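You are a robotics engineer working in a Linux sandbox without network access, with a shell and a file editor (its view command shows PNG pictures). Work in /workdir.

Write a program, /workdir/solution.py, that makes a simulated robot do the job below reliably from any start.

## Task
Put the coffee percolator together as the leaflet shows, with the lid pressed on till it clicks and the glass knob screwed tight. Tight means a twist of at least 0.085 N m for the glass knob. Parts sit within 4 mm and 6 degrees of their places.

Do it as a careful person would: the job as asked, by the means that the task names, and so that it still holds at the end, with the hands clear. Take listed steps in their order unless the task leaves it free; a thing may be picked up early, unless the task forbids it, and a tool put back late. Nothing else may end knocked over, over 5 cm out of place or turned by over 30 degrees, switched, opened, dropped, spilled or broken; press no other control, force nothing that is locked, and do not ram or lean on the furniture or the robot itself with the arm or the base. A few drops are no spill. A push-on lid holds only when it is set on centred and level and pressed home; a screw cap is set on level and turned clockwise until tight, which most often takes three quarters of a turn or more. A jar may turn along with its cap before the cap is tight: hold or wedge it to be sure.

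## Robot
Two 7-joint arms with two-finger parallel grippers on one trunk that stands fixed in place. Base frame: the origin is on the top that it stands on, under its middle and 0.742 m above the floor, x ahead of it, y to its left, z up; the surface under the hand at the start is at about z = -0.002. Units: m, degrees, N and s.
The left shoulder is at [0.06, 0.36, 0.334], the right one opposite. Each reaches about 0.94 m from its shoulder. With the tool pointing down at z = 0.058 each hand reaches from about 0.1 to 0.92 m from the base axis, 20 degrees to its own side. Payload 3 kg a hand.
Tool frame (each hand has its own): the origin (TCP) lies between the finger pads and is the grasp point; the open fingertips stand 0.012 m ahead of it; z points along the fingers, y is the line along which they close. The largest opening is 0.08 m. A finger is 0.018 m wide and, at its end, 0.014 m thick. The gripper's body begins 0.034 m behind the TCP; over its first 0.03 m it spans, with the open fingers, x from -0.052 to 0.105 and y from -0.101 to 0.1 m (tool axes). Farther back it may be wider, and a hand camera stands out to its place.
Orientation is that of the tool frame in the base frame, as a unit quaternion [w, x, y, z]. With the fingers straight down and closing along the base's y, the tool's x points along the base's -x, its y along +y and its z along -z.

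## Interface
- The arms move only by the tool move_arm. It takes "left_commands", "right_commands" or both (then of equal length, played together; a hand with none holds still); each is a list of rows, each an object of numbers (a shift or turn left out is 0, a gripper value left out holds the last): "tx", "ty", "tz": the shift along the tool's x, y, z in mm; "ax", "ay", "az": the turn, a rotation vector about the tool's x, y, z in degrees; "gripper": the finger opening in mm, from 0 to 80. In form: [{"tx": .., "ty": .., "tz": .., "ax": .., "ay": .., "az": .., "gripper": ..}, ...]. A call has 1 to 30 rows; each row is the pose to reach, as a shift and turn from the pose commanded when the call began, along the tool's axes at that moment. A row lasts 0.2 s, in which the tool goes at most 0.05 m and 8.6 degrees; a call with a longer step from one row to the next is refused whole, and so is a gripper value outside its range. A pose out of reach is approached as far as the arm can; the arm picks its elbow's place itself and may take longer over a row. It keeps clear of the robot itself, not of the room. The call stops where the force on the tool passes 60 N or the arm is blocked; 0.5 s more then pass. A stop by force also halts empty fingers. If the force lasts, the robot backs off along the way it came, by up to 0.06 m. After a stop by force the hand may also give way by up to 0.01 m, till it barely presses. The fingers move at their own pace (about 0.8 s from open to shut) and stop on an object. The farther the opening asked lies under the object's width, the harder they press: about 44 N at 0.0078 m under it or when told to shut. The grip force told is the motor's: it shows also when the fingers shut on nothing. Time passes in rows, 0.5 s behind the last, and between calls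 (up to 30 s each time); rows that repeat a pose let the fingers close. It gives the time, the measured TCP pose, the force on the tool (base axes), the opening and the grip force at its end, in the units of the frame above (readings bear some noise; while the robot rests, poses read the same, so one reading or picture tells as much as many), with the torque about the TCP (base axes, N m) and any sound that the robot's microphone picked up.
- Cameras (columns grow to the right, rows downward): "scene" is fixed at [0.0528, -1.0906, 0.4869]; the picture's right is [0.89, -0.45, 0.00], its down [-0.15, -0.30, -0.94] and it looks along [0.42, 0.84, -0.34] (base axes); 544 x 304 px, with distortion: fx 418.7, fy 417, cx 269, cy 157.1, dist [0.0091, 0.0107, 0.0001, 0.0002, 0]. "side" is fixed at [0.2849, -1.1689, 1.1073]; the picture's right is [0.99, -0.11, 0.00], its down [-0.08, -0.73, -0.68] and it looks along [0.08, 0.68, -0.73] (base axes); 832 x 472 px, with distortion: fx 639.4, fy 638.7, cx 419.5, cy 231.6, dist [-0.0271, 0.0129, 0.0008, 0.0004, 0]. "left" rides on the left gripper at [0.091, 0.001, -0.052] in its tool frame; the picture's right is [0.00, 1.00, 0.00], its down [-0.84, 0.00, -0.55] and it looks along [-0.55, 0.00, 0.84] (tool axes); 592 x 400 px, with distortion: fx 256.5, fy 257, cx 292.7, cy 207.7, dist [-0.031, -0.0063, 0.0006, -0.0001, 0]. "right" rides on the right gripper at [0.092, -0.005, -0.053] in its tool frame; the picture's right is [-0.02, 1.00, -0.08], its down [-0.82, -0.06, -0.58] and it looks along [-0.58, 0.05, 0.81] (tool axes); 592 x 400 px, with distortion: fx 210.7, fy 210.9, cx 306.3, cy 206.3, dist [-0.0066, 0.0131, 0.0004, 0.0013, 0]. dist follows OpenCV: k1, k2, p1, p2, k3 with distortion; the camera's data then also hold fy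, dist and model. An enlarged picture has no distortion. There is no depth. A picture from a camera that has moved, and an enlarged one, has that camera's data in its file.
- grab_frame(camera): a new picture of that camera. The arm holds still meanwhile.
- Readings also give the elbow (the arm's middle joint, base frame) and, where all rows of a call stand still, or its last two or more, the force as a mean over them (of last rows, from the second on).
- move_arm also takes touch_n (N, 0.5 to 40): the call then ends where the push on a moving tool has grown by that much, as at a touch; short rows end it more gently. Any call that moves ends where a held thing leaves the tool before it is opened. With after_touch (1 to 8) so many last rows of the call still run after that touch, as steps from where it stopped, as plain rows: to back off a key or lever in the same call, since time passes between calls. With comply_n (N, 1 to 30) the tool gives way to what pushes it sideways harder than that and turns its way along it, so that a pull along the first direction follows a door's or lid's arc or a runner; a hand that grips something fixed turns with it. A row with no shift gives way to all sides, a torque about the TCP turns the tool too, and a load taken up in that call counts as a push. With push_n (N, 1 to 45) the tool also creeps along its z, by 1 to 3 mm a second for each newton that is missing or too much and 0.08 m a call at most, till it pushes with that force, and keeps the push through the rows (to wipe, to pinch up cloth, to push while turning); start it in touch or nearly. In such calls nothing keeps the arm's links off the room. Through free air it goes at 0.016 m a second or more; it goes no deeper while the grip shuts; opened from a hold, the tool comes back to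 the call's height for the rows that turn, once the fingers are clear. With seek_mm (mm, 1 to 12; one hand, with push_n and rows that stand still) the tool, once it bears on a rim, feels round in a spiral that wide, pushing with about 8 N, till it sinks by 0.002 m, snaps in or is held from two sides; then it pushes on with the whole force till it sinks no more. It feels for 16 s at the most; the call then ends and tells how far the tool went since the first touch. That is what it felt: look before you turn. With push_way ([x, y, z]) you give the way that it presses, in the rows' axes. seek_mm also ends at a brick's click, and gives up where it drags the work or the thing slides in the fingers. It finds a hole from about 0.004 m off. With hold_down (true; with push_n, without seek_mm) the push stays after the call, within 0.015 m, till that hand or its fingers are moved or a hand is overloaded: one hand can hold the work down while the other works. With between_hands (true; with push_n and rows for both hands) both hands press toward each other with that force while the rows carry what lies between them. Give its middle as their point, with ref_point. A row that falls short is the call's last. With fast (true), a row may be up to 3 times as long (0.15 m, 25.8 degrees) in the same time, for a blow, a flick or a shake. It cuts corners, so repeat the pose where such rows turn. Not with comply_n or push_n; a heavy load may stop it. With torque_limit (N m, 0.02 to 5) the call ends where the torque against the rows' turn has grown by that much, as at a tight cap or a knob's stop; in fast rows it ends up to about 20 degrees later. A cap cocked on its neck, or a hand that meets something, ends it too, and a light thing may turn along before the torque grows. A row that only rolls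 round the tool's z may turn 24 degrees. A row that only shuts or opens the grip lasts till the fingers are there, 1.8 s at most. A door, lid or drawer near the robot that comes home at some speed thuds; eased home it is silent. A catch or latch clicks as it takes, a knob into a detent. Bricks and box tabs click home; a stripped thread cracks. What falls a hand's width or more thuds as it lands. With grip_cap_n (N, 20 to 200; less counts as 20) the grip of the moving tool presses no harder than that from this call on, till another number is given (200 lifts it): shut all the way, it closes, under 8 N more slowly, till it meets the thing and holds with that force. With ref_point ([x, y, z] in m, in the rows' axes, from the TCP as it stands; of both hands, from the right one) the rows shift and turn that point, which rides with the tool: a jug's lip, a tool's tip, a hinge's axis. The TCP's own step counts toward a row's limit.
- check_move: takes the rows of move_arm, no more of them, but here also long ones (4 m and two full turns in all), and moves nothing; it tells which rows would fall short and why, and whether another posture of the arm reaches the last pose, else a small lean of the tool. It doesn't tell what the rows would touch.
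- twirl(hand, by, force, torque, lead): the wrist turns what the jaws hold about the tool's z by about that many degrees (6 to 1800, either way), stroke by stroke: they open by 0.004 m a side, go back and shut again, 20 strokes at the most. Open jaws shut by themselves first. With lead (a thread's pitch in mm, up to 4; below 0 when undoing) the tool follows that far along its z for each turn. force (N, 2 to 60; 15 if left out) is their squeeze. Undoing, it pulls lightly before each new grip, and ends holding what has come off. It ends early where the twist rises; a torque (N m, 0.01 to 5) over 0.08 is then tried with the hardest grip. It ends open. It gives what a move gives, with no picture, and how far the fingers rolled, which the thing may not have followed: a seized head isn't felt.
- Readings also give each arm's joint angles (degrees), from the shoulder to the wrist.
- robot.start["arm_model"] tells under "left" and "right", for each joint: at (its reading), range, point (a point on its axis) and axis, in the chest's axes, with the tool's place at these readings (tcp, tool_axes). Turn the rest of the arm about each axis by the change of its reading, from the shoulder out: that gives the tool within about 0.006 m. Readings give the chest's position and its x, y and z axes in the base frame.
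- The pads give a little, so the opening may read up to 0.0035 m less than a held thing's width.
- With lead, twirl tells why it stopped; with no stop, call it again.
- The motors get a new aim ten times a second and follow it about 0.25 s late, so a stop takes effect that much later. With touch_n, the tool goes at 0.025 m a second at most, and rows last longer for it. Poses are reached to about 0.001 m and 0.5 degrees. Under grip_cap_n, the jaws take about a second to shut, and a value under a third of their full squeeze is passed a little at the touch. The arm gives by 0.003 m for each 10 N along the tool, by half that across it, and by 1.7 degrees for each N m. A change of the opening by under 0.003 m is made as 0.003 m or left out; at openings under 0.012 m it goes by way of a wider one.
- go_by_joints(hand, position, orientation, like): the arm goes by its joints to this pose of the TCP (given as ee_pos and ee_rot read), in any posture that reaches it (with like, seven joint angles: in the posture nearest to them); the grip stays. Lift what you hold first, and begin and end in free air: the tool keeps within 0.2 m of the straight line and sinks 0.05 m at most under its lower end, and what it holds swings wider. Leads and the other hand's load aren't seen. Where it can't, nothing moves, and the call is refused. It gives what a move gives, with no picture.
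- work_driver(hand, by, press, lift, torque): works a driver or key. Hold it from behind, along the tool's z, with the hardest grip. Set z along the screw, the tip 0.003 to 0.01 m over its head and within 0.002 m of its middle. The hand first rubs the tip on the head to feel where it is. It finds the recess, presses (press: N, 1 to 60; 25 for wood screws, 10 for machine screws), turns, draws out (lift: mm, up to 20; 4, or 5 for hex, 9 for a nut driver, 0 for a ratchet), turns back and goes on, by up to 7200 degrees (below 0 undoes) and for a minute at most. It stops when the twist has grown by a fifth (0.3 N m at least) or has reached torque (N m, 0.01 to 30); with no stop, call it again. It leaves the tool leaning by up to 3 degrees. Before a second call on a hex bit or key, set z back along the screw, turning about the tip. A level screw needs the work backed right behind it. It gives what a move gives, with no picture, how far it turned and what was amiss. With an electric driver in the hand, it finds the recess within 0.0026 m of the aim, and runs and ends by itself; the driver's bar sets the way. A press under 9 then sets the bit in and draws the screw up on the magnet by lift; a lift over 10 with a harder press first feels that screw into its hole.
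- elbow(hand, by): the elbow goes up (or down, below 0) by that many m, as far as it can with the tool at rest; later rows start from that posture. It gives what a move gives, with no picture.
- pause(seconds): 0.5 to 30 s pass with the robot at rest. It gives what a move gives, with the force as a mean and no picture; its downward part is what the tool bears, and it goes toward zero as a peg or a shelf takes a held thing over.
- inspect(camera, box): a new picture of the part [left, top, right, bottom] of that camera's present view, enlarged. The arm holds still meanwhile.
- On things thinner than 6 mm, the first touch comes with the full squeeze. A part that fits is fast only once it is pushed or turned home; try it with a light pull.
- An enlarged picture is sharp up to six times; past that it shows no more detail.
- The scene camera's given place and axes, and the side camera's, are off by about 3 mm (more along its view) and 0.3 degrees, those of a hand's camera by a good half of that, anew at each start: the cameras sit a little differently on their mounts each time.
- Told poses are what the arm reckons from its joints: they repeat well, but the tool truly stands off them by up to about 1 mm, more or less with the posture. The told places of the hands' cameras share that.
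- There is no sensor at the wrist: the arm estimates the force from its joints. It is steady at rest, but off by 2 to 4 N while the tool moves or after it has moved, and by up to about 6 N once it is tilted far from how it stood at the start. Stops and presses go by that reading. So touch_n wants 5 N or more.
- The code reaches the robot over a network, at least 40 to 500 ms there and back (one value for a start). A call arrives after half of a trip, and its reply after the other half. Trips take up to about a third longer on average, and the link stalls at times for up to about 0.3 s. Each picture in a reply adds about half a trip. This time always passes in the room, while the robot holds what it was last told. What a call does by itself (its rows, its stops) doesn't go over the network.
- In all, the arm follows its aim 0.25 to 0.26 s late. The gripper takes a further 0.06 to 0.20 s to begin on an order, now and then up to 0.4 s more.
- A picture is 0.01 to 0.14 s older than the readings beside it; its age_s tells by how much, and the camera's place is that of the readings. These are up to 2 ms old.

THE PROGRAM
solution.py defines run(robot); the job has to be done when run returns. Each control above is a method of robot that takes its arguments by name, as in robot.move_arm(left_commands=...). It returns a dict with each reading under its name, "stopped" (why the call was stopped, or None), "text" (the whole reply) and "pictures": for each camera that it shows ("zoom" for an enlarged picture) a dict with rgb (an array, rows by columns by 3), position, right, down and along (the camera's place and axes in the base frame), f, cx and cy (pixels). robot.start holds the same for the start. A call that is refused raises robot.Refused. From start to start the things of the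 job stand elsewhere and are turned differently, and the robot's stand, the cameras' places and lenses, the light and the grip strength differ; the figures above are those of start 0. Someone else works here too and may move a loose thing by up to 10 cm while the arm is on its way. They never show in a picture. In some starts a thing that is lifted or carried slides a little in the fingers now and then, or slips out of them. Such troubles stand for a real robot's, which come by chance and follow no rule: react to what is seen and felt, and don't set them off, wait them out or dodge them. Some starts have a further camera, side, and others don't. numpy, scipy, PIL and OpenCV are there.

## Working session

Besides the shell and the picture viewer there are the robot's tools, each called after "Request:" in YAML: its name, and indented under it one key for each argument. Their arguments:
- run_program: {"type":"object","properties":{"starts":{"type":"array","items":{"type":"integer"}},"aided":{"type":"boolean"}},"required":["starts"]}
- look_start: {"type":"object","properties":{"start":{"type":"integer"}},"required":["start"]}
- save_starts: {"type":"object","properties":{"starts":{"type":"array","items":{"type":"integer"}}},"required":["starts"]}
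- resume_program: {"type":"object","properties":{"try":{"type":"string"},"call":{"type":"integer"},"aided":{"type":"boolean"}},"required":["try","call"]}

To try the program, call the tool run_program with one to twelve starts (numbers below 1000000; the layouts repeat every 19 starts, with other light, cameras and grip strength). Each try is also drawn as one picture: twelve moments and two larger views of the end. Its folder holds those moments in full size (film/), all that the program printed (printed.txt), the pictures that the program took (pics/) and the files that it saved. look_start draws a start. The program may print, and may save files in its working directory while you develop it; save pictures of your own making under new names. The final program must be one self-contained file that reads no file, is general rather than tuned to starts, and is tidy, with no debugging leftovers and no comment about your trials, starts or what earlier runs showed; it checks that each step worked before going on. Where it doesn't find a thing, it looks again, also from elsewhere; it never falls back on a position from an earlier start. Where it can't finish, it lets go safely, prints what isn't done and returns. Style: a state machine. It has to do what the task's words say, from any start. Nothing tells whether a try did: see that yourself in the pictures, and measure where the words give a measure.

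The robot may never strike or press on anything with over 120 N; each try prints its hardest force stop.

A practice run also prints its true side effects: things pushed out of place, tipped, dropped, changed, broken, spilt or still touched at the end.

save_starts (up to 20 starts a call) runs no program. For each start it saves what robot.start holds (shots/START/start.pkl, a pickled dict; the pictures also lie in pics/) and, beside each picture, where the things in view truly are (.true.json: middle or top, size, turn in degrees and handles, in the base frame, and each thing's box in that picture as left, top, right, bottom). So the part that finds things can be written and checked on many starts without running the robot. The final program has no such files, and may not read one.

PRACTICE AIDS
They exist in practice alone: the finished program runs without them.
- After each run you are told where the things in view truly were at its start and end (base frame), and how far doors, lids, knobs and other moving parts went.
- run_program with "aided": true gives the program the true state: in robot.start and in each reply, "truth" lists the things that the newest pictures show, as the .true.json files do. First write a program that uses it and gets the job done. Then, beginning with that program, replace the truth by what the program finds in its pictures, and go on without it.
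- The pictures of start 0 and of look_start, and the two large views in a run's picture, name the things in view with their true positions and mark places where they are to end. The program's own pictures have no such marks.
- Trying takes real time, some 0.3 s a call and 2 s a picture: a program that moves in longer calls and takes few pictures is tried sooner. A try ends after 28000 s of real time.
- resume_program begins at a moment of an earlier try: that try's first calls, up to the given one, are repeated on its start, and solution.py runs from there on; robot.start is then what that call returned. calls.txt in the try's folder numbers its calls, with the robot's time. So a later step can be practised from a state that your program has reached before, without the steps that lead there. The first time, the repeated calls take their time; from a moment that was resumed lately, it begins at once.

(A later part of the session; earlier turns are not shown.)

```bash
cd /workdir && cat src/35_room.py src/40_motion.py
```

```text
# ---------------------------------------------------------------- the room and what is in it

ROUND = ('stem', 'spring', 'basket', 'spreader', 'lid', 'knob')
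CELL = 0.005
CELLS = grid(np.arange(-0.05, 0.75, CELL), np.arange(-0.9, 0.9, CELL)).reshape(160, 360, 2)


def best(scored):
    return max(scored, key=lambda entry: entry[0], default=(0.0, None))


class Room:
    """The table and the things on it, as far as they have been seen."""

    WALL = 0.78

    def __init__(self):
        self.table, self.size = -0.005, 0.965      # first guesses, until the pot is measured
        self.unseen_height = 0.3                   # all below counts as filled until the table has been seen
        self.bare = np.ones(CELLS.shape[:2], np.float32)
        self.things = {}

    def others(self, *names):
        return [body for name, body in self.things.items() if name not in names]

    def distance(self, points, skip=()):
        """How far points are from the wall, the table and the things; skipping a thing skips the table."""
        flat = points.reshape(-1, 3)
        gap = self.WALL - flat[:, 0]
        if not skip:
            gap = np.minimum(gap, flat[:, 2] - self.table - self.unseen_height)
        for body in self.others(*skip):
            corners = body.corners()
            near = ((flat > corners.min(0) - 0.13) & (flat < corners.max(0) + 0.13)).all(1)
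            if near.any():
                gap[near] = np.minimum(gap[near], body.distance(flat[near]))
        return gap.reshape(points.shape[:-1])

    def bare_share(self, point, radius):
        """The share of bare table top around a point."""
        near = ((CELLS - point[:2]) ** 2).sum(-1) < radius ** 2
        return float(self.bare[near].sum() * CELL ** 2 / (np.pi * radius ** 2))

    def map_table(self, views):
        """Notes where the top is bare, and finds the leaflet as a long straight gap in it."""
        points = np.column_stack([CELLS.reshape(-1, 2), np.full(self.bare.size, self.table)])
        self.bare[:] = 0
        for view in views:
            pixels = view.project(points).astype(np.float32).reshape(CELLS.shape)
            seen = cv2.remap(view.colours['table'].astype(np.float32), pixels, None, cv2.INTER_LINEAR)
            self.bare = np.maximum(self.bare, seen)
        found = []
        for yaw in np.arange(-40, 41, 2):
            x, y = (grid(*[np.arange(-54, 55) * CELL] * 2) @ turn('z', yaw)[:2, :2]).T.reshape(2, 109, 109)
            under = (x > 0) & (x < 0.04) & (np.abs(y) < 0.21)
            around = (np.abs(x) < 0.04) & (np.abs(y) < 0.25) & ~under
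            score = cv2.filter2D(self.bare, -1, around / around.sum() - under / under.sum())
            found.append((score.max(), (CELLS.reshape(-1, 2)[score.argmax()], yaw)))
        score, (foot, yaw) = best(found)
        if score > 0.5:
            self.things['leaflet'] = Body(SHAPES['leaflet'], pose(turn('ZY', (yaw, LEAFLET_LEAN)), (*foot, self.table)))

    def resting(self, name, tilt=0.0, yaw=0.0, at=(0, 0)):
        """A thing as it rests on the table, tilted about its own y axis."""
        body = Body(SHAPES[name], pose(turn('ZY', (yaw, tilt)), (*at[:2], 0)), self.size)
        return body.moved(UP * (self.table - body.corners()[:, 2].min()))

    def stances(self, name):
        """The ways in which a thing may stand."""
        yaws = [0] if name in ROUND else np.arange(0, 180 if name == 'block' else 360, 15)
        return [self.resting(name, 0, yaw) for yaw in yaws]

    def search(self, name, views, stances):
        """The place where the views show a thing best: (score up to 1, body)."""
        shape, others = SHAPES[name], self.others(name)
        reach = min(0.35 * np.ptp(shape.corners, axis=0).max(), 0.04)
        grain = np.clip(shape.radius / 6, 1 * MM, 2.5 * MM)
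        guesses = []
        for view in views:
            level = stances[0].middle()
            pixels = view.patches(shape.colour, shape.radius / view.pixel_size(view.onto_plane(view.centre, level)))
            if len(pixels):
                pixels = pixels[view.shows(view.onto_plane(pixels, UP * self.table), others + [MOUNTS])]
            for pixel in [p for p in pixels[:10] if self.bare_share(view.onto_plane(p, level), 0.1) > 0.25][:5]:
                starts = [body.moved(view.onto_plane(pixel, body.middle()) - body.middle()) for body in stances]
                tried = sorted((match(view, body, reach, grain) for body in starts), key=lambda entry: -entry[0])
                guesses += [match(view, body, reach / 3, grain) for _, body in tried[:3]]
        guesses.sort(key=lambda entry: -entry[0])
        return best(self.confirm(name, views, body) for _, body in guesses[:8])

    def confirm(self, name, views, body):
        """Settles a guess against all the views that show its place."""
        others = self.others(name)
        views = [view for view in views if view.shows(body.corners(), others + [MOUNTS]).mean() > 0.6]
        _, body = fit(views, body, (8, 8, 1, 0, 0, 10, 0), others=others, reach=4)
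        scores = [match(view, body, 2 * MM, 1.5 * MM, others)[0] for view in views]
        return sum(scores) / (len(scores) + 0.15), body


# ---------------------------------------------------------------- motion

class Trouble(Exception):
    """A step did not work out; the state machine decides what to do about it."""


def gaps(centres, radii, balls):
    """Smallest gap between each posture's balls (n, b, 3) and a set of fixed balls."""
    if not len(balls):
        return np.full(len(centres), 1.0)
    square = (centres ** 2).sum(-1)[..., None] + (balls[:, :3] ** 2).sum(-1) - 2 * centres @ balls[:, :3].T
    return ((np.sqrt(np.maximum(square, 0)) - balls[:, 3]).min(2) - radii).min(1)


class Hand:
    """One arm with its gripper and camera."""

    REST = np.array([-35.0, -35, 0, 110, 0, 105, -35])

    def __init__(self, robot, side, room):
        self.robot, self.side, self.room = robot, side, room
        self.other = None
        start, model = robot.start, robot.start['arm_model'][side]
        self.chain = Chain(side, model['range'])
        self.load = np.zeros((0, 4))   # balls of what it holds, in the tool frame
        self.read(start)
        self.aim = self.T              # the pose last commanded
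        self.lens = start['pictures'][side]
        axes = np.array(start['chest axes']).T @ np.array(model['tool_axes']).T
        tool = pose(Rotation.from_matrix(axes).as_matrix(), self.T[:3, 3])
        self.told_mount = inverse(tool) @ camera_pose(self.lens)
        self.mount, self.calibrated = self.told_mount, False

    def read(self, reply):
        if self.side + '_ee_pos' not in reply:
            return
        w, x, y, z = reply[self.side + '_ee_rot']
        self.T = pose(Rotation.from_quat([x, y, z, w]).as_matrix(), reply[self.side + '_ee_pos'])
        self.joints = np.array(reply[self.side + '_joint angles'], float)
        self.balls = self.balls_at(self.joints)
        self.opening = reply[self.side + '_opening']
        self.force = np.array(reply[self.side + '_ft_force'], float)
        self.torque = np.array(reply[self.side + '_wrist_torque'], float)

    def call(self, control, **arguments):
        try:
            reply = getattr(self.robot, control)(**arguments)
        except self.robot.Refused as refusal:
            raise Trouble('%s was refused for the %s arm: %s' % (control, self.side, refusal))
        self.read(reply)
        self.other.read(reply)
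        self.aim = self.T
        return reply

    def settle(self):
        self.call('pause', seconds=0.6)

    def play(self, rows, **options):
        return self.call('move_arm', **{self.side + '_commands': rows}, **options)

    # -- clearance and paths

    def balls_at(self, joints):
        return np.column_stack([self.chain.balls(self.chain.frames(joints))[0], LINK_BALLS[:, 4]])

    @cached_property
    def resting_balls(self):
        return self.balls_at(self.REST)

    def clearance(self, joints, opening=None, load=None, touching=(), alone=False):
        """Smallest gap to the room and to the robot itself, for each posture.

        The fingers and their load may touch the things named, and then the table too.
        Alone means that the other arm will have gone to rest.
        """
        frames = self.chain.frames(joints)
        half = (self.opening if opening is None else opening) / 2
        fingers = np.array([(0, way * (half + y), z, r) for way in (-1, 1)
                            for y, z, r in ((0.007, 0.003, 0.01), (0.016, -0.02, 0.013))])
        riding = np.vstack([fingers, self.load if load is None else load])
        links, tool = self.chain.balls(frames), frames[:, 7]
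        centres = np.concatenate([links, riding[:, :3] @ tool[:, :3, :3].transpose(0, 2, 1) + tool[:, None, :3, 3]], 1)
        radii = np.concatenate([LINK_BALLS[:, 4], riding[:, 3]])
        wrist = centres[:, WRIST_BALLS]
        folded = np.linalg.norm(wrist[:, :, None] - links[:, None, UPPER_BALLS], axis=-1) - radii[UPPER_BALLS]
        moving, carried = slice(UPPER_BALLS.stop, len(LINK_BALLS)), slice(len(LINK_BALLS), None)
        other = self.other.resting_balls if alone else self.other.balls
        return np.min([gaps(centres, radii, np.vstack([other, self.other.chain.pedestal, TRUNK_BALLS])),
                       gaps(wrist, radii[WRIST_BALLS], self.chain.pedestal),
                       (folded.min(2) - radii[WRIST_BALLS]).min(1),
                       (self.room.distance(centres[:, moving]) - radii[moving]).min(1),
                       (self.room.distance(centres[:, carried], touching) - radii[carried]).min(1)], axis=0)

    def awkwardness(self, joints):
        """Low for postures with the elbow up and every joint well inside its range."""
        room = np.minimum(joints - self.chain.low, self.chain.high - joints)
        stretch = np.maximum(0, 60 - joints[:, 3]) / 25
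        return ((np.maximum(0, 20 - room) / 12) ** 2).sum(1) + stretch ** 2 \
            + (joints[:, 2] / 80) ** 2 + (joints[:, 4] / 120) ** 2 + (joints[:, 0] / 150) ** 2

    def best_posture(self, poses, gap=0.02, alone=True, **shape):
        """(cost, joints) of the best posture at the first pose from which the tool can go on to the others.

        The cost is infinite where there is none.
        """
        track, cost = [], 0.0
        for T in poses:
            joints = self.chain.postures(T)
            joints = joints[self.chain.margin(joints) > 3]
            if not len(joints):
                return np.inf, None
            if track:
                change = np.linalg.norm(track[-1][:, None] - joints, axis=-1)
                joints, change = joints[change.argmin(1)], change.min(1)
                cost = cost + np.where(change < 70, (change / 50) ** 2, np.inf)
            cost = cost + self.awkwardness(joints) / len(poses)
            track.append(joints)
        order = np.argsort(cost)[:np.isfinite(cost).sum()]
        for batch in (order[:2], order[2:24:2]):
            if len(batch):
                clear = self.clearance(np.vstack([joints[batch] for joints in track]), alone=alone, **shape)
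                clear = clear.reshape(len(poses), -1).min(0)
                total = np.where(clear >= gap, cost[batch] + 60 * np.maximum(0, gap + 0.025 - clear), np.inf)
                if np.isfinite(total.min()):
                    return total.min(), track[0][batch[total.argmin()]]
        return np.inf, None

    def way_is_clear(self, a, b, gap=0.03):
        """True if the straight way in joint space keeps its distance, or gains it from a tight end."""
        count = int(np.abs(b - a).max() / 2.5) + 3
        way = np.linspace(a, b, count)
        clear = self.clearance(way)
        run = np.linspace(0, np.abs(b - a).max(), count) * 0.0005
        need = np.minimum(gap, np.minimum(clear[0] + run, clear[-1] + run[::-1]) - 0.004)
        return bool((clear >= need).all())

    def raised(self, joints, height):
        T = self.chain.tool(joints)
        return self.chain.nearest(shifted(T, UP * max(height - T[2, 3], 0.03)), joints)

    def find_way(self, goal):
        """Postures that lead to the goal: straight, over the top, or by two trees that grow together."""
        if self.way_is_clear(self.joints, goal):
            return [goal]
        for height in (0.0, 0.22, 0.26, 0.3, 0.35, 0.42):
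            way = [self.joints, self.raised(self.joints, height), self.raised(goal, height), goal]
            if all(self.way_is_clear(a, b) for a, b in zip(way, way[1:])):
                return self.shorten(way)
        random = np.random.default_rng(0)
        trees = [[(self.joints, None)], [(goal, None)]]
        for attempt in range(500):
            grown, facing = trees[attempt % 2], trees[1 - attempt % 2]
            share = random.dirichlet([1, 1, 0.6])
            via = share @ np.array([self.joints, goal, self.REST]) + random.normal(0, min(8 + attempt / 4, 45), 7)
            via = np.clip(via, self.chain.low + 8, self.chain.high - 8)
            via[3] = max(via[3], 45)
            if self.clearance(via)[0] < 0.035:
                continue
            ends = [min(tree, key=lambda node: norm(node[0] - via)) for tree in (grown, facing)]
            if not self.way_is_clear(ends[0][0], via):
                continue
            grown.append((via, ends[0]))
            if self.way_is_clear(via, ends[1][0]):
                halves = [[], []]
                for half, node in zip(halves, ends):
                    while node:
                        half.append(node[0])
                        node = node[1]
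                way = halves[0][::-1] + [via] + halves[1]
                return self.shorten(way[::-1] if attempt % 2 else way)
        raise Trouble('no clear way for the %s arm' % self.side)

    def shorten(self, way):
        kept, at = [], 0
        while at < len(way) - 1:
            at = next((i for i in range(len(way) - 1, at + 1, -1) if self.way_is_clear(way[at], way[i])), at + 1)
            kept.append(way[at])
        return kept

    def legs(self, a, b):
        """Cuts a way in joint space into legs along which the tool goes nearly straight."""
        tool = self.chain.frames(np.linspace(a, b, 15))[:, 7, :3, 3]
        off = np.linalg.norm(tool - np.linspace(tool[0], tool[-1], 15), axis=1).max()
        if off < 0.15 and tool[:, 2].min() > min(tool[0, 2], tool[-1, 2]) - 0.035:
            return [b]
        return self.legs(a, (a + b) / 2) + self.legs((a + b) / 2, b)

    def travel(self, goal):
        """Goes to a posture along a clear way."""
        if np.abs(goal - self.joints).max() < 0.3:
            return
        for via in self.find_way(goal):
            for joints in self.legs(self.joints, via):
                T = self.chain.tool(joints)
                x, y, z, w = Rotation.from_matrix(T[:3, :3]).as_quat()
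                reply = self.call('go_by_joints', hand=self.side, position=T[:3, 3].tolist(),
                                  orientation=[float(v) for v in (w, x, y, z)], like=joints.tolist())
                if reply['stopped']:
                    raise Trouble('the %s arm was stopped: %s' % (self.side, reply['stopped']))

    def rest(self):
        if np.abs(self.REST - self.joints).max() > 10:
            self.travel(self.REST)

    # -- straight moves

    def rows_to(self, goal, speed):
        step = inverse(self.aim) @ goal
        shift, spin = step[:3, 3] * 1000, Rotation.from_matrix(step[:3, :3]).as_rotvec(degrees=True)
        count = int(np.clip(np.ceil(max(norm(shift) / (200 * speed), norm(spin) / 8)), 1, 30))
        return [dict(zip(('tx', 'ty', 'tz', 'ax', 'ay', 'az'), (np.r_[shift, spin] * k / count).tolist()))
                for k in range(1, count + 1)]

    def can_move(self, goal):
        reply = self.robot.check_move(**{self.side + '_commands': self.rows_to(goal, 0.1)})
        return 'fall short' not in reply['text']

    def move(self, goal, speed=0.12, opening=None, **options):
        rows = self.rows_to(goal, speed)
        if opening is not None:
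            rows[0]['gripper'] = 1000 * opening
        reply = self.play(rows, **options)
        if not reply['stopped'] and norm(goal[:3, 3] - self.T[:3, 3]) < 1.5 * MM:
            self.aim = goal
        return reply

    def move_freely(self, goal, speed=0.12, **options):
        """A move through free air, which has to arrive."""
        for _ in range(2):
            stopped = self.move(goal, speed, **options)['stopped']
            if stopped or norm(goal[:3, 3] - self.T[:3, 3]) < 3 * MM:
                break
        if stopped or norm(goal[:3, 3] - self.T[:3, 3]) > 3 * MM:
            raise Trouble('the %s hand did not arrive: %s' % (self.side, stopped or 'out of reach'))

    def line_up(self, goal):
        """A move through free air, followed by small ones that take out what is left."""
        self.move_freely(goal, 0.08)
        for _ in range(3):
            left = goal[:3, 3] - self.T[:3, 3]
            if norm(left[:2]) < 0.6 * MM:
                return
            self.aim = shifted(goal, -0.8 * left)
            self.move_freely(goal)

    def set_fingers(self, opening, **options):
        return self.play([{'gripper': float(np.clip(1000 * opening, 0, 80))}], **options)

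    # -- camera

    def view_from(self, tool):
        """The geometry of the camera's plain view with the tool at a pose."""
        return View(dict(self.lens), self, tool)

    def look_at(self, points, border=6):
        """An enlarged picture that takes in these points, as far as the camera sees them."""
        plain = self.view_from(self.T)
        pixels = plain.project(points)
        size = np.array([plain.width, plain.height], float)
        low, high = np.clip(pixels.min(0) - border, 0, size), np.clip(pixels.max(0) + border, 0, size)
        span = size * np.clip(((high - low) / size).max(), 1 / 6, 1)
        corner = np.clip((low + high - span) / 2, 0, size - span)
        box = [int(round(v)) for v in (*corner, *(corner + span))]
        picture = self.robot.inspect(camera=self.side, box=box)['pictures']['zoom']
        return View(picture, self, camera_pose(picture) @ inverse(self.told_mount))

    def picture_of(self, body, border=8):
        view = self.look_at(body.corners(), border)
        if body.shape is SHAPES['spring']:
            view.fill_coil(body.middle())
        return view

    def viewing_pose(self, camera, target, heading):
        """The tool pose that puts the camera at a place, looking at a target."""
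        along = unit(np.subtract(target, camera))
        down = unit(np.cross(along, turn('z', heading)[:, 1]))
        return pose(np.column_stack([np.cross(down, along), down, along]), camera) @ inverse(self.mount)

    def reach_any(self, poses, gap=0.03):
        """Goes to the most comfortable of several tool poses, with the other arm out of the way."""
        self.other.rest()
        found = [self.best_posture([T], gap) for T in poses]
        found = [(cost + np.abs(joints - self.joints).max() / 90, joints) for cost, joints in found if cost < np.inf]
        for _, joints in sorted(found, key=lambda entry: entry[0])[:4]:
            try:
                self.travel(joints)
                return self.settle()
            except Trouble as trouble:
                print(trouble)
        raise Trouble('the %s arm reaches none of the poses' % self.side)

    def look_from(self, camera, target):
        self.reach_any([self.viewing_pose(camera, target, heading) for heading in range(-180, 180, 30)])

    def calibrate(self):
        """Corrects the camera's place on its bracket by where it sees the open fingers."""
        view = self.look_at(apply(self.T, grid([-0.01, 0.01], [-0.058, 0.058], [-0.008, 0.014])))
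        along = view.T[:3, 2]
        guesses = [match(view, view.gripper.moved(depth * MM * along), 7 * MM, 0.4 * MM, normal=along)
                   for depth in range(-10, 11)]
        agreeing, seen = best(fit([view], guess, (3, 3, 5, 0, 0, 0.03, 0), view.gripper, about=view.T)
                              for _, guess in sorted(guesses, key=lambda entry: -entry[0])[:4])
        if agreeing > 0.72:
            self.mount, self.calibrated = inverse(seen.T) @ view.T, True
```

```bash
cd /workdir && cat src/60_plan.py src/70_job.py; cat dev/m_job.py dev/dbg.py
```

```text
# ---------------------------------------------------------------- grasps and seats

# In mm: the part's width in the fingers, the least height of the fingertips on it, and the heights of its
# foot in the pot: when seated, when let go, when it meets its guide and when it is clear of the rest.
Part = namedtuple('Part', 'width tips seat release entry clear')
PARTS = {
    'stem': Part(8, 122, 4, 4, 11, 158),
    'spring': Part(13.4, 2, 67.6, 114, 150, 165),
    'basket': Part(14, 32, 85.6, 85.6, 150, 165),
    'spreader': Part(24, 4.2, 129.6, 129.6, 137.6, 165),
    'lid': Part(36, 20.5, 133, 133, 140, 165),
    'knob': Part(35.5, 10, 158, 158, 166, 182),
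    'handle': Part(18, 83, SOCKET_TOP - HANDLE_ARM, SOCKET_TOP - HANDLE_ARM, SOCKET_TOP - TANG_END, 100),
}
HOVER, LIFT = 0.06, 0.07

# A grasp is the tool's pose in the part's frame, with the width between the fingers.
Grasp = namedtuple('Grasp', 'cost T width')
Pick = namedtuple('Pick', 'cost hand joints grasp')


def cheapest(plans):
    return min((plan for plan in plans if plan and plan[0] < np.inf), key=lambda plan: plan[0], default=None)


def effort(a, b):
    return norm(a - b) / 100


def spun(T, degrees):
    return T @ pose(turn('z', degrees))


def backed_off(T, distance):
    return shifted(T, -distance * T[:3, 2])


def wide_opening(width):
    return min(width + 0.022, 0.08)


def load_balls(held):
    """Balls on the corners of a held body, in the tool frame."""
    corners = held.corners()
    corners = corners[::1 + len(corners) // 45]
    return np.column_stack([corners, np.full(len(corners), 0.004)])


class Planner:
    """Chooses the hand, the grasp and the postures for bringing a part to its seat."""

    def __init__(self, room, hands):
        self.room, self.hands = room, hands

    def seat(self, name, height=None):
        """The part in its place in the pot, or at another height over that place."""
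        pot = self.room.things['pot']
        foot = (SOCKET_X - TANG_X if name == 'handle' else 0, 0, PARTS[name].seat if height is None else height)
        return Body(SHAPES[name], pose(pot.T[:3, :3], pot.place(np.array(foot) * MM)), pot.size)

    def grasps(self, name):
        """Grasps from above and at a slant; those of a round part can be spun about its axis."""
        part, size, found = PARTS[name], self.room.size * MM, []
        for pitch in (0, -15, 15, -30, 30, -45, 45, -60, 60):
            lean = np.radians(abs(pitch))
            height = part.tips * size + (12 * np.cos(lean) + 8 * np.sin(lean)) * MM
            cost = abs(pitch) / 8
            if name != 'handle':
                found.append(Grasp(cost, pose(tool_axes(0, pitch), height * UP), part.width * size))
                continue
            for heading in (0, 180):
                found += [Grasp(cost / 3, pose(tool_axes(heading, pitch), (-22 * size, 0, height)), 17.6 * size),
                          Grasp(cost / 3 + 1.5, pose(tool_axes(heading, pitch), (0, 0, height - 4 * MM)), 19.6 * size),
                          Grasp(cost / 3 + 1.5, pose(tool_axes(heading + 90, pitch), (-15.7 * size, 0, height)), 52.6 * size)]
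        return sorted(found, key=lambda grasp: grasp.cost)

    def picks(self, hand, name, grasp):
        """The ways in which a hand can take the part with a grasp."""
        body = self.room.things[name]
        for spin in range(0, 360, 15) if name in ROUND else [0]:
            turned = grasp._replace(T=pose(turn('z', spin)) @ grasp.T)
            T = body.T @ turned.T
            cost, joints = hand.best_posture([backed_off(T, HOVER), T, shifted(T, LIFT * UP)], 0.005,
                                             opening=wide_opening(grasp.width), touching=(name,))
            if cost < np.inf:
                yield Pick(cost + grasp.cost + 0.3 * effort(hand.joints, joints), hand, joints, turned)

    def sighting_pose(self, name, above):
        """A pose beside the one over the seat, from which the camera sees the seat past the held part."""
        if name == 'handle':
            return shifted(above, 0.035 * above[:3, 1])
        camera = apply(above, (0.088, 0, -0.052)) - above[:3, 3]
        return shifted(above, -0.045 * unit(camera * (1, 1, 0)))

    def placings(self, hand, name, grasp):
        """(cost, joints at the sighting pose, spin) for each way of putting the part on with a grasp."""
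        low, high = (self.seat(name, height).T for height in (PARTS[name].release, PARTS[name].clear))
        for spin in range(0, 360, 15) if name in ROUND else [0]:
            above, end = spun(high, spin) @ grasp.T, spun(low, spin) @ grasp.T
            cost, joints = hand.best_posture([self.sighting_pose(name, above), above, end], 0.002,
                                             opening=grasp.width + 0.01, touching=('pot', *PARTS))
            if cost < np.inf:
                yield cost, joints, spin

    def direct(self, name):
        """The best pick with which the part can go straight to its seat, or None."""
        chosen = None
        for grasp in self.grasps(name):
            if chosen and chosen.cost < grasp.cost + 2.5:
                break
            for hand in self.hands:
                picks = list(self.picks(hand, name, grasp))
                placings = list(self.placings(hand, name, grasp)) if picks else []
                chosen = cheapest([chosen] + [pick._replace(cost=pick.cost + cost + effort(pick.joints, joints))
                                              for pick in picks for cost, joints, _ in placings])
        return chosen


# ---------------------------------------------------------------- the job

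class Job:
    """The state machine. Each state is a method that returns the next one."""

    def __init__(self, robot):
        self.room = Room()
        self.hands = [Hand(robot, side, self.room) for side in ('left', 'right')]
        self.hands[0].other, self.hands[1].other = self.hands[::-1]
        self.planner = Planner(self.room, self.hands)
        self.seated = []
        self.failures = Counter()
        self.name = None               # the part at hand
        self.hand = self.hands[0]
        self.grasp = None
        self.held = None               # the part in the fingers, in the tool frame
        self.goal = None               # its seat

    def run(self):
        state = self.begin
        while state:
            try:
                state = state()
            except Trouble as trouble:
                print('%s: %s' % (self.name or 'looking around', trouble))
                state = self.recover
                self.failures[self.name] += 1
                if self.failures[self.name] > 3:
                    state = None

    @property
    def pot(self):
        return self.room.things['pot']

    # -- looking around

    def begin(self):
        for hand in self.hands:
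            hand.move_freely(shifted(hand.T, UP * max(0.38 - hand.T[2, 3], 0)), opening=0.08)
        return self.survey

    def survey(self):
        views = []
        for hand, way in zip(self.hands, (1, -1)):
            for x, y in ((0.40, 0.45 * way), (0.43, 0.12 * way)):
                hand.reach_any([hand.viewing_pose((x, y, 0.6), (x, y, 0), 0)])
                if not hand.calibrated:
                    hand.calibrate()
                views += [hand.look_at(grid([x0, x0 + 0.39], [y0, y0 + 0.56], [0]), 0)
                          for x0 in (-0.04, 0.30) for y0 in (y - 0.5, y - 0.06)]
        self.views = views
        self.room.map_table(views)
        score, pot = self.room.search('pot', views, self.room.stances('pot')[::3])
        if score < 0.3:
            raise Trouble('the pot is not to be seen')
        self.room.things['pot'] = pot
        self.room.unseen_height = 0.16
        return self.measure_pot

    def measure_pot(self):
        """Views from two heights tell the pot's size, its turn and the height of the table."""
        axis, views = self.pot.T[:3, 3], []
        hand = self.hands[1]
        for height in (0.58, 0.36):
            hand.look_from(axis + height * UP, axis)
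            views.append(hand.look_at(self.pot.place(circle(72, 130)[:, :3])))
        pot = best(match(views[1], Body(self.pot.shape, self.pot.T, size), 0.012)
                   for size in np.arange(0.86, 1.1, 0.01))[1]
        pot = best(match(views[1], pot.turned(yaw), 0.002) for yaw in range(0, 360, 3))[1]
        for _ in range(3):
            (_, far), (agreeing, near) = (fit([view], match(view, pot, 0.003, 0.5 * MM)[1], (5, 5, 30, 0, 0, 3, 0))
                                          for view in views)
            rims = [body.place(0.14 * UP) - view.eye for body, view in zip((far, near), views)]
            scale = (views[1].eye[2] - views[0].eye[2]) / (rims[0][2] - rims[1][2])
            origin = views[1].eye + scale * (near.T[:3, 3] - views[1].eye)
            pot = Body(pot.shape, pose(near.T[:3, :3], origin), pot.size * scale)
        if agreeing < 0.55:
            raise Trouble('the pot does not look as it should')
        self.room.things['pot'], self.room.size, self.room.table = pot, pot.size, pot.T[2, 3]
        return self.find_parts

    def find_parts(self):
        for name in ('lid', 'basket', 'spreader', 'stem', 'knob', 'block', 'handle', 'spring'):
            score, body = self.room.search(name, self.views, self.room.stances(name))
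            if score > 0.3:
                self.room.things[name] = body
        self.room.unseen_height = 0.0
        return self.choose

    # -- taking a part

    def choose(self):
        self.name = next((name for name in PARTS if name not in self.seated), None)
        if not self.name:
            return self.finish
        return self.approach if self.name in self.room.things else self.seek

    def recover(self):
        hand = self.hand
        if self.held and hand.opening > self.grasp.width - 4 * MM:
            return None
        self.held, hand.load = None, np.zeros((0, 4))
        hand.move(shifted(hand.T, 0.08 * UP))
        hand.set_fingers(0.08)
        return self.seek

    def seek(self):
        hand, body = self.hand, self.room.things.pop(self.name, None)
        spot = (body.middle() if body else hand.T[:3, 3]) * (1, 1, 0)
        hand.look_from(spot + 0.45 * UP + 0.3 * ((0.4, 0, 0) - spot), spot)
        view = hand.look_at(spot + circle(170, 30, 16)[:, :3])
        score, body = self.room.search(self.name, [view], self.room.stances(self.name))
        print('seek', score)
        if score < 0.35:
            return None
        self.room.things[self.name] = body
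        return self.approach

    def approach(self):
        pick = self.planner.direct(self.name)
        if not pick:
            raise Trouble('no way to take it')
        self.hand, self.grasp = pick.hand, pick.grasp
        self.hand.other.rest()
        self.hand.set_fingers(wide_opening(self.grasp.width))
        self.hand.travel(pick.joints)
        self.hand.settle()
        return self.take

    def take(self):
        hand, body, others = self.hand, self.room.things[self.name], self.room.others(self.name)
        view = hand.picture_of(body, 14)
        score, body = match(view, body, 0.012, 0.6 * MM, others)
        agreeing, body = fit([view], body, (2, 2, 0.5, 0, 0, 3, 0), others=others)
        if score < 0.25:
            raise Trouble('it is not where it was')
        self.room.things[self.name] = body
        T = body.T @ self.grasp.T
        hand.move_freely(backed_off(T, 0.035), 0.08)
        hand.move_freely(T, 0.025, touch_n=10)
        hand.set_fingers(0, grip_cap_n=30)
        if abs(hand.opening + 1 * MM - self.grasp.width) > 3 * MM:
            raise Trouble('it is not between the fingers')
        self.held = body.at(inverse(hand.T) @ body.T)
        self.held = self.held.moved((0, -apply(self.held.T, self.grasp.T[:3, 3])[1], 0))
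        hand.load = load_balls(self.held)
        del self.room.things[self.name]
        hand.move_freely(shifted(hand.T, LIFT * UP), 0.08)
        return self.carry

    def carry(self):
        placing = cheapest((cost + effort(self.hand.joints, joints), joints)
                           for cost, joints, _ in self.planner.placings(self.hand, self.name, self.grasp))
        self.hand.travel(placing[1])
        self.hand.settle()
        return self.sight

    # -- putting it on

    def sight(self):
        """Measures how the part sits in the fingers and where its seat is."""
        hand = self.hand
        view = hand.picture_of(self.held.at(hand.T @ self.held.T))
        held = self.held.at(view.tool @ self.held.T)
        agreeing, held = fit([view], held, (1, 0.3, 0.7, 0.5, 1, 0, 0), about=view.tool, reach=3)
        self.held = held.at(inverse(view.tool) @ held.T)
        self.see_pot(hand, [held])
        if self.name == 'handle':
            view = hand.look_at(self.pot.place(self.pot.shape.solids[2].corners), 20)
            others = self.room.others('pot') + [held]
            _, pot = best(match(view, self.pot.turned(yaw), 0.7 * MM, 0.3 * MM, others, by_colour=False) for yaw in range(-15, 16))
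            agreeing, pot = fit([view], pot, (0.5, 0.5, 0.3, 0, 0, 2, 0), others=others, reach=1)
            self.put_pot(pot)
        self.goal = self.planner.seat(self.name)
        guide = {'spring': 'stem', 'basket': 'stem', 'spreader': 'basket'}.get(self.name)
        if guide:
            body, others = self.room.things[guide], self.room.others(guide) + [held]
            top = UP * body.shape.corners[:, 2].max()
            view = hand.look_at(body.corners()[body.shape.corners[:, 2] > top[2] - 0.03])
            _, seen = match(view, body, 2.5 * MM, 0.25 * MM, others, by_colour=False)
            agreeing, seen = fit([view], seen, (2, 2, 0.5, 0.5, 0.5, 0, 0), body, others, pose(p=body.place(top)))
            self.goal = self.goal.moved((seen.place(top) - body.place(top)) * (1, 1, 0))
        return self.insert

    def see_pot(self, hand, held):
        """Finds the pot anew by its rim, or by its lid once that is on."""
        view = hand.look_at(self.pot.place(circle(66, 140)[:, :3]))
        name = 'lid' if 'lid' in self.seated else 'pot'
        body, others = self.room.things[name], self.room.others(name) + held
        _, seen = match(view, body, 0.012, 0.6 * MM, others, by_colour=False)
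        agreeing, seen = fit([view], seen, (2, 2, 0.4, 0, 0, 2 * (name == 'pot'), 0), others=others)
        if agreeing < 0.4:
            raise Trouble('the pot is not where it was')
        self.put_pot(self.pot.at(seen.T @ inverse(body.T) @ self.pot.T))
        return view

    def put_pot(self, pot):
        self.room.things['pot'] = pot
        for name in self.seated:
            self.room.things[name] = self.planner.seat(name)

    def tool_at(self, height):
        """The tool pose that holds the part over its seat, with its foot at a height in the pot."""
        T = shifted(self.goal.T, UP * (height - PARTS[self.name].seat) * MM * self.room.size)
        if self.name in ROUND:
            now = (self.hand.T @ self.held.T)[:3, :3]
            T = pose(swing(now[:, 2], UP) @ now, T[:3, 3])
        return T @ inverse(self.held.T)

    def height(self):
        """The height of the held part's foot in the pot, in mm."""
        return self.pot.local((self.hand.T @ self.held.T)[:3, 3])[2] / MM

    def insert(self):
        hand, part = self.hand, PARTS[self.name]
        hand.line_up(self.tool_at(part.clear - 6))
        for height, speed in ((part.entry + 4, 0.025), (part.entry - 4, 0.008), (part.release + 4, 0.025), (part.release - 2, 0.008)):
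            if height < self.height() - 1.5 and hand.move(self.tool_at(height), speed, touch_n=6)['stopped']:
                break
        print(self.name, 'height', self.height(), 'release', part.release)
        if self.name == 'lid':
            hand.play([{}] * 15, push_n=45)
            print(self.name, 'height', self.height(), 'release', part.release)
        if self.name == 'handle':
            hand.play([{}] * 10, push_n=10)
            print(self.name, 'height', self.height(), 'release', part.release)
        if self.name == 'knob':
            hand.call('twirl', hand=hand.side, by=900, torque=0.12, lead=3)
            print(self.name, 'height', self.height(), 'release', part.release)
        return self.let_go

    def let_go(self):
        hand = self.hand
        hand.set_fingers(self.grasp.width + 0.012)
        self.held, hand.load = None, np.zeros((0, 4))
        self.room.things[self.name] = self.goal
        hand.move_freely(backed_off(hand.T, 0.07), 0.08)
        return self.verify

    def verify(self):
        hand, axis = self.hand, self.pot.T[:3, 3]
        hand.look_from(self.pot.place((0.06, 0, 0)) + 0.38 * UP, axis + 0.12 * UP)
        view = self.see_pot(hand, [])
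        others, seat = self.room.others(self.name), self.planner.seat(self.name)
        view = hand.look_at(seat.corners())
        agreeing, body = fit([view], seat, (2, 2, 3, 2, 2, 0, 0), others=others, reach=3)
        print(self.name, 'verify', round(agreeing, 2), seat.local(body.T[:3, 3]) / MM, angle_between(body.T[:3, 2], UP))
        self.seated.append(self.name)
        return self.choose

    def finish(self):
        for hand in self.hands:
            hand.rest()


def run(robot):
    Job(robot).run()
import sys as _sys
_fit = fit
def _draw(v, b, others, tag):
    im = v.rgb[:, :, ::-1].copy()
    P, px, n = v.edges_of(b, others)
    if len(P):
        g = v.pixel_size(b.place(P)); off, pl = v.nearest_edges(px, n, max(2, 0.5 * MM / np.median(g)))
        ok = (pl > 0.15) & (np.abs(off) < np.maximum(0.45 * MM / g, 1.3))
        for p, k in zip(px, ok): cv2.circle(im, tuple(np.round(p * 8).astype(int)), 12, (0, 255, 0) if k else (0, 0, 255), -1, cv2.LINE_AA, 3)
    cv2.putText(im, '%d %s' % (v.n, tag), (4, 20), 0, 0.7, (0, 255, 255), 2)
    cv2.imwrite('f%03d.jpg' % v.n, im)
_bestfit = {}
def fit(views, body, play, expected=None, others=(), *a, **k):
    ag, b = _fit(views, body, play, expected, others, *a, **k)
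    who = _sys._getframe(1).f_code.co_qualname.split('.<')[0].split('.')[-1]
    if who not in ('confirm', 'calibrate') and views:
        name = next(n for n, s in SHAPES.items() if s is b.shape)
        if ag >= _bestfit.get((views[-1].n, name), 0):
            _bestfit[views[-1].n, name] = ag
            e = expected or body
            dlog('   fit', who, name, 'v%d' % views[-1].n, 'ag %.2f' % ag, 'at', (b.T[:3, 3] * 1000).round(1), 'd', ((b.T[:3, 3] - e.T[:3, 3]) * 1000).round(1), 'tilt %.1f' % angle_between(b.T[:3, 2], e.T[:3, 2]), 'yaw %.1f' % bearing(b.T[:3, 0]), 's %.4f' % b.size if who == 'measure_pot' else '')
            _draw(views[-1], b, others, '%s %s %.2f' % (who, name, ag))
    return ag, b
def _enc(x):
    if isinstance(x, Body): return ('B', next(n for n, s in SHAPES.items() if s is x.shape), x.T, x.size)
    if isinstance(x, Hand): return ('H', x.side)
    if isinstance(x, Grasp): return ('G', tuple(x))
    if isinstance(x, Counter): return ('V', x)
    if isinstance(x, dict): return ('D', {k: _enc(v) for k, v in x.items()})
    if isinstance(x, list): return ('L', [_enc(v) for v in x if not isinstance(v, View)])
    return ('V', x)
def _dec(x, job):
    k = x[0]
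    if k == 'B': return Body(SHAPES[x[1]], x[2], x[3])
    if k == 'H': return job.hands[x[1] == 'right']
    if k == 'G': return Grasp(*x[1])
    if k == 'D': return {a: _dec(v, job) for a, v in x[1].items()}
    if k == 'L': return [_dec(v, job) for v in x[1]]
    return x[1]
def _snap(job, robot, state):
    st = {k: v for k, v in robot.start.items() if k not in ('pictures', 'truth', 'text')}
    st['pictures'] = {s: dict(robot.start['pictures'][s], rgb=np.zeros(robot.start['pictures'][s]['rgb'].shape[:2] + (0,))) for s in ('left', 'right')}
    pick = lambda o, no: {k: _enc(v) for k, v in vars(o).items() if k not in no and not callable(v)}
    d = dict(start=st, state=state, n=_n[0], k=robot.k, job=pick(job, ('room', 'hands', 'planner', 'eyes')), room=pick(job.room, ()), hands=[pick(h, ('robot', 'room', 'chain', 'lens', 'resting_balls')) for h in job.hands])
    d['room']['bare'] = ('V', job.room.bare.round(1))
    import zlib
    open('s%03d_%s_%s.pk' % (robot.k, state, job.name), 'wb').write(zlib.compress(_pk.dumps(d)))
def run(robot):
    import functools, zlib, base64
    robot = _Rob(robot)
    d = _pk.loads(zlib.decompress(base64.b64decode(RESUME))) if 'RESUME' in globals() else None
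    if d: robot.start = d['start']; robot.k = d['k']; _n[0] = d['n']
    job = Job(robot)
    def wrapped(name, f):
        @functools.wraps(f)
        def g():
            if _sys._getframe(1).f_code.co_name == 'run':
                dlog('==', name, job.name, 'call', robot.k)
                _snap(job, robot, name)
            return f()
        return g
    for name, f in list(vars(Job).items()):
        if callable(f) and hasattr(f, '__code__') and f.__code__.co_argcount == 1 and name != 'run': setattr(job, name, wrapped(name, getattr(job, name)))
    if d:
        for o, vs in [(job, d['job']), (job.room, d['room']), *zip(job.hands, d['hands'])]:
            for k, v in vs.items(): setattr(o, k, _dec(v, job))
        job.begin = wrapped(d['state'], getattr(job, d['state']))
    try:
        (experiment(job, robot) if 'experiment' in globals() else job.run())
    finally:
        dlog('seated', len(job.seated), 'cpu %.0f' % _time.process_time())

# ---- development hooks (not part of the final program)
import pickle as _pk, time as _time, os as _os
np.set_printoptions(precision=4, suppress=True, linewidth=200)
_n = [0]
_log = open('log.txt', 'w')
_print = print
def print(*a):
    _print(*a); _print('>>', *a, file=_log, flush=True)
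def dlog(*a):
    _print(*a, file=_log, flush=True)
_look = Hand.look_at
def _look_at(self, *a, **k):
    v = _look(self, *a, **k)
    _n[0] += 1
    v.n = _n[0]
    _pk.dump(dict(png=cv2.imencode('.png', v.rgb[:, :, ::-1])[1], f=v.f, centre=v.centre, tool=v.tool, T=v.T, opening=self.opening, side=self.side, told=self.told_mount, things={n: (b.T, b.size) for n, b in self.room.things.items()}, table=self.room.table), open('v%03d.pkl' % _n[0], 'wb'))

    return v
Hand.look_at = _look_at
class _Rob:
    def __init__(s, r): s.r = r; s.start = r.start; s.Refused = r.Refused; s.k = 0; s.truth = {t['name']: t for t in r.start.get('truth') or []}
    def __getattr__(s, name):
        def f(**kw):
            s.k += 1
            side = kw.get('hand') or kw.get('camera') or ('left' if 'left_commands' in kw else 'right')
            try:
                o = getattr(s.r, name)(**kw)
            except s.Refused as e:
                dlog(s.k, name, side, 'REFUSED', e); raise
            for t in o.get('truth') or []: s.truth[t['name']] = t
            if name == 'inspect': return o
            extra = [l for l in o['text'].split('\n') if not l.startswith(('left_', 'right_', 'chest', 't:')) and 'joints allow' not in l]
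            opts = {k: v for k, v in kw.items() if k not in ('hand', 'position', 'orientation', 'like', 'left_commands', 'right_commands')}
            if side + '_ee_pos' in o:
                dq = (' dq%.1f' % np.abs(np.array(o[side + '_joint angles']) - kw['like']).max()) if 'like' in kw else ''
                dlog(s.k, name[:4], side[0], 't', o['t'], o[side + '_ee_pos'], 'F', o[side + '_ft_force'], 'Mz', o[side + '_wrist_torque'][2], 'op', o[side + '_opening'], o[side + '_gripper_force'], 'q', [int(x) for x in o[side + '_joint angles']], dq, opts or '', extra or '')
            else:
                dlog(s.k, name, side, extra)
            return o
        return f
```

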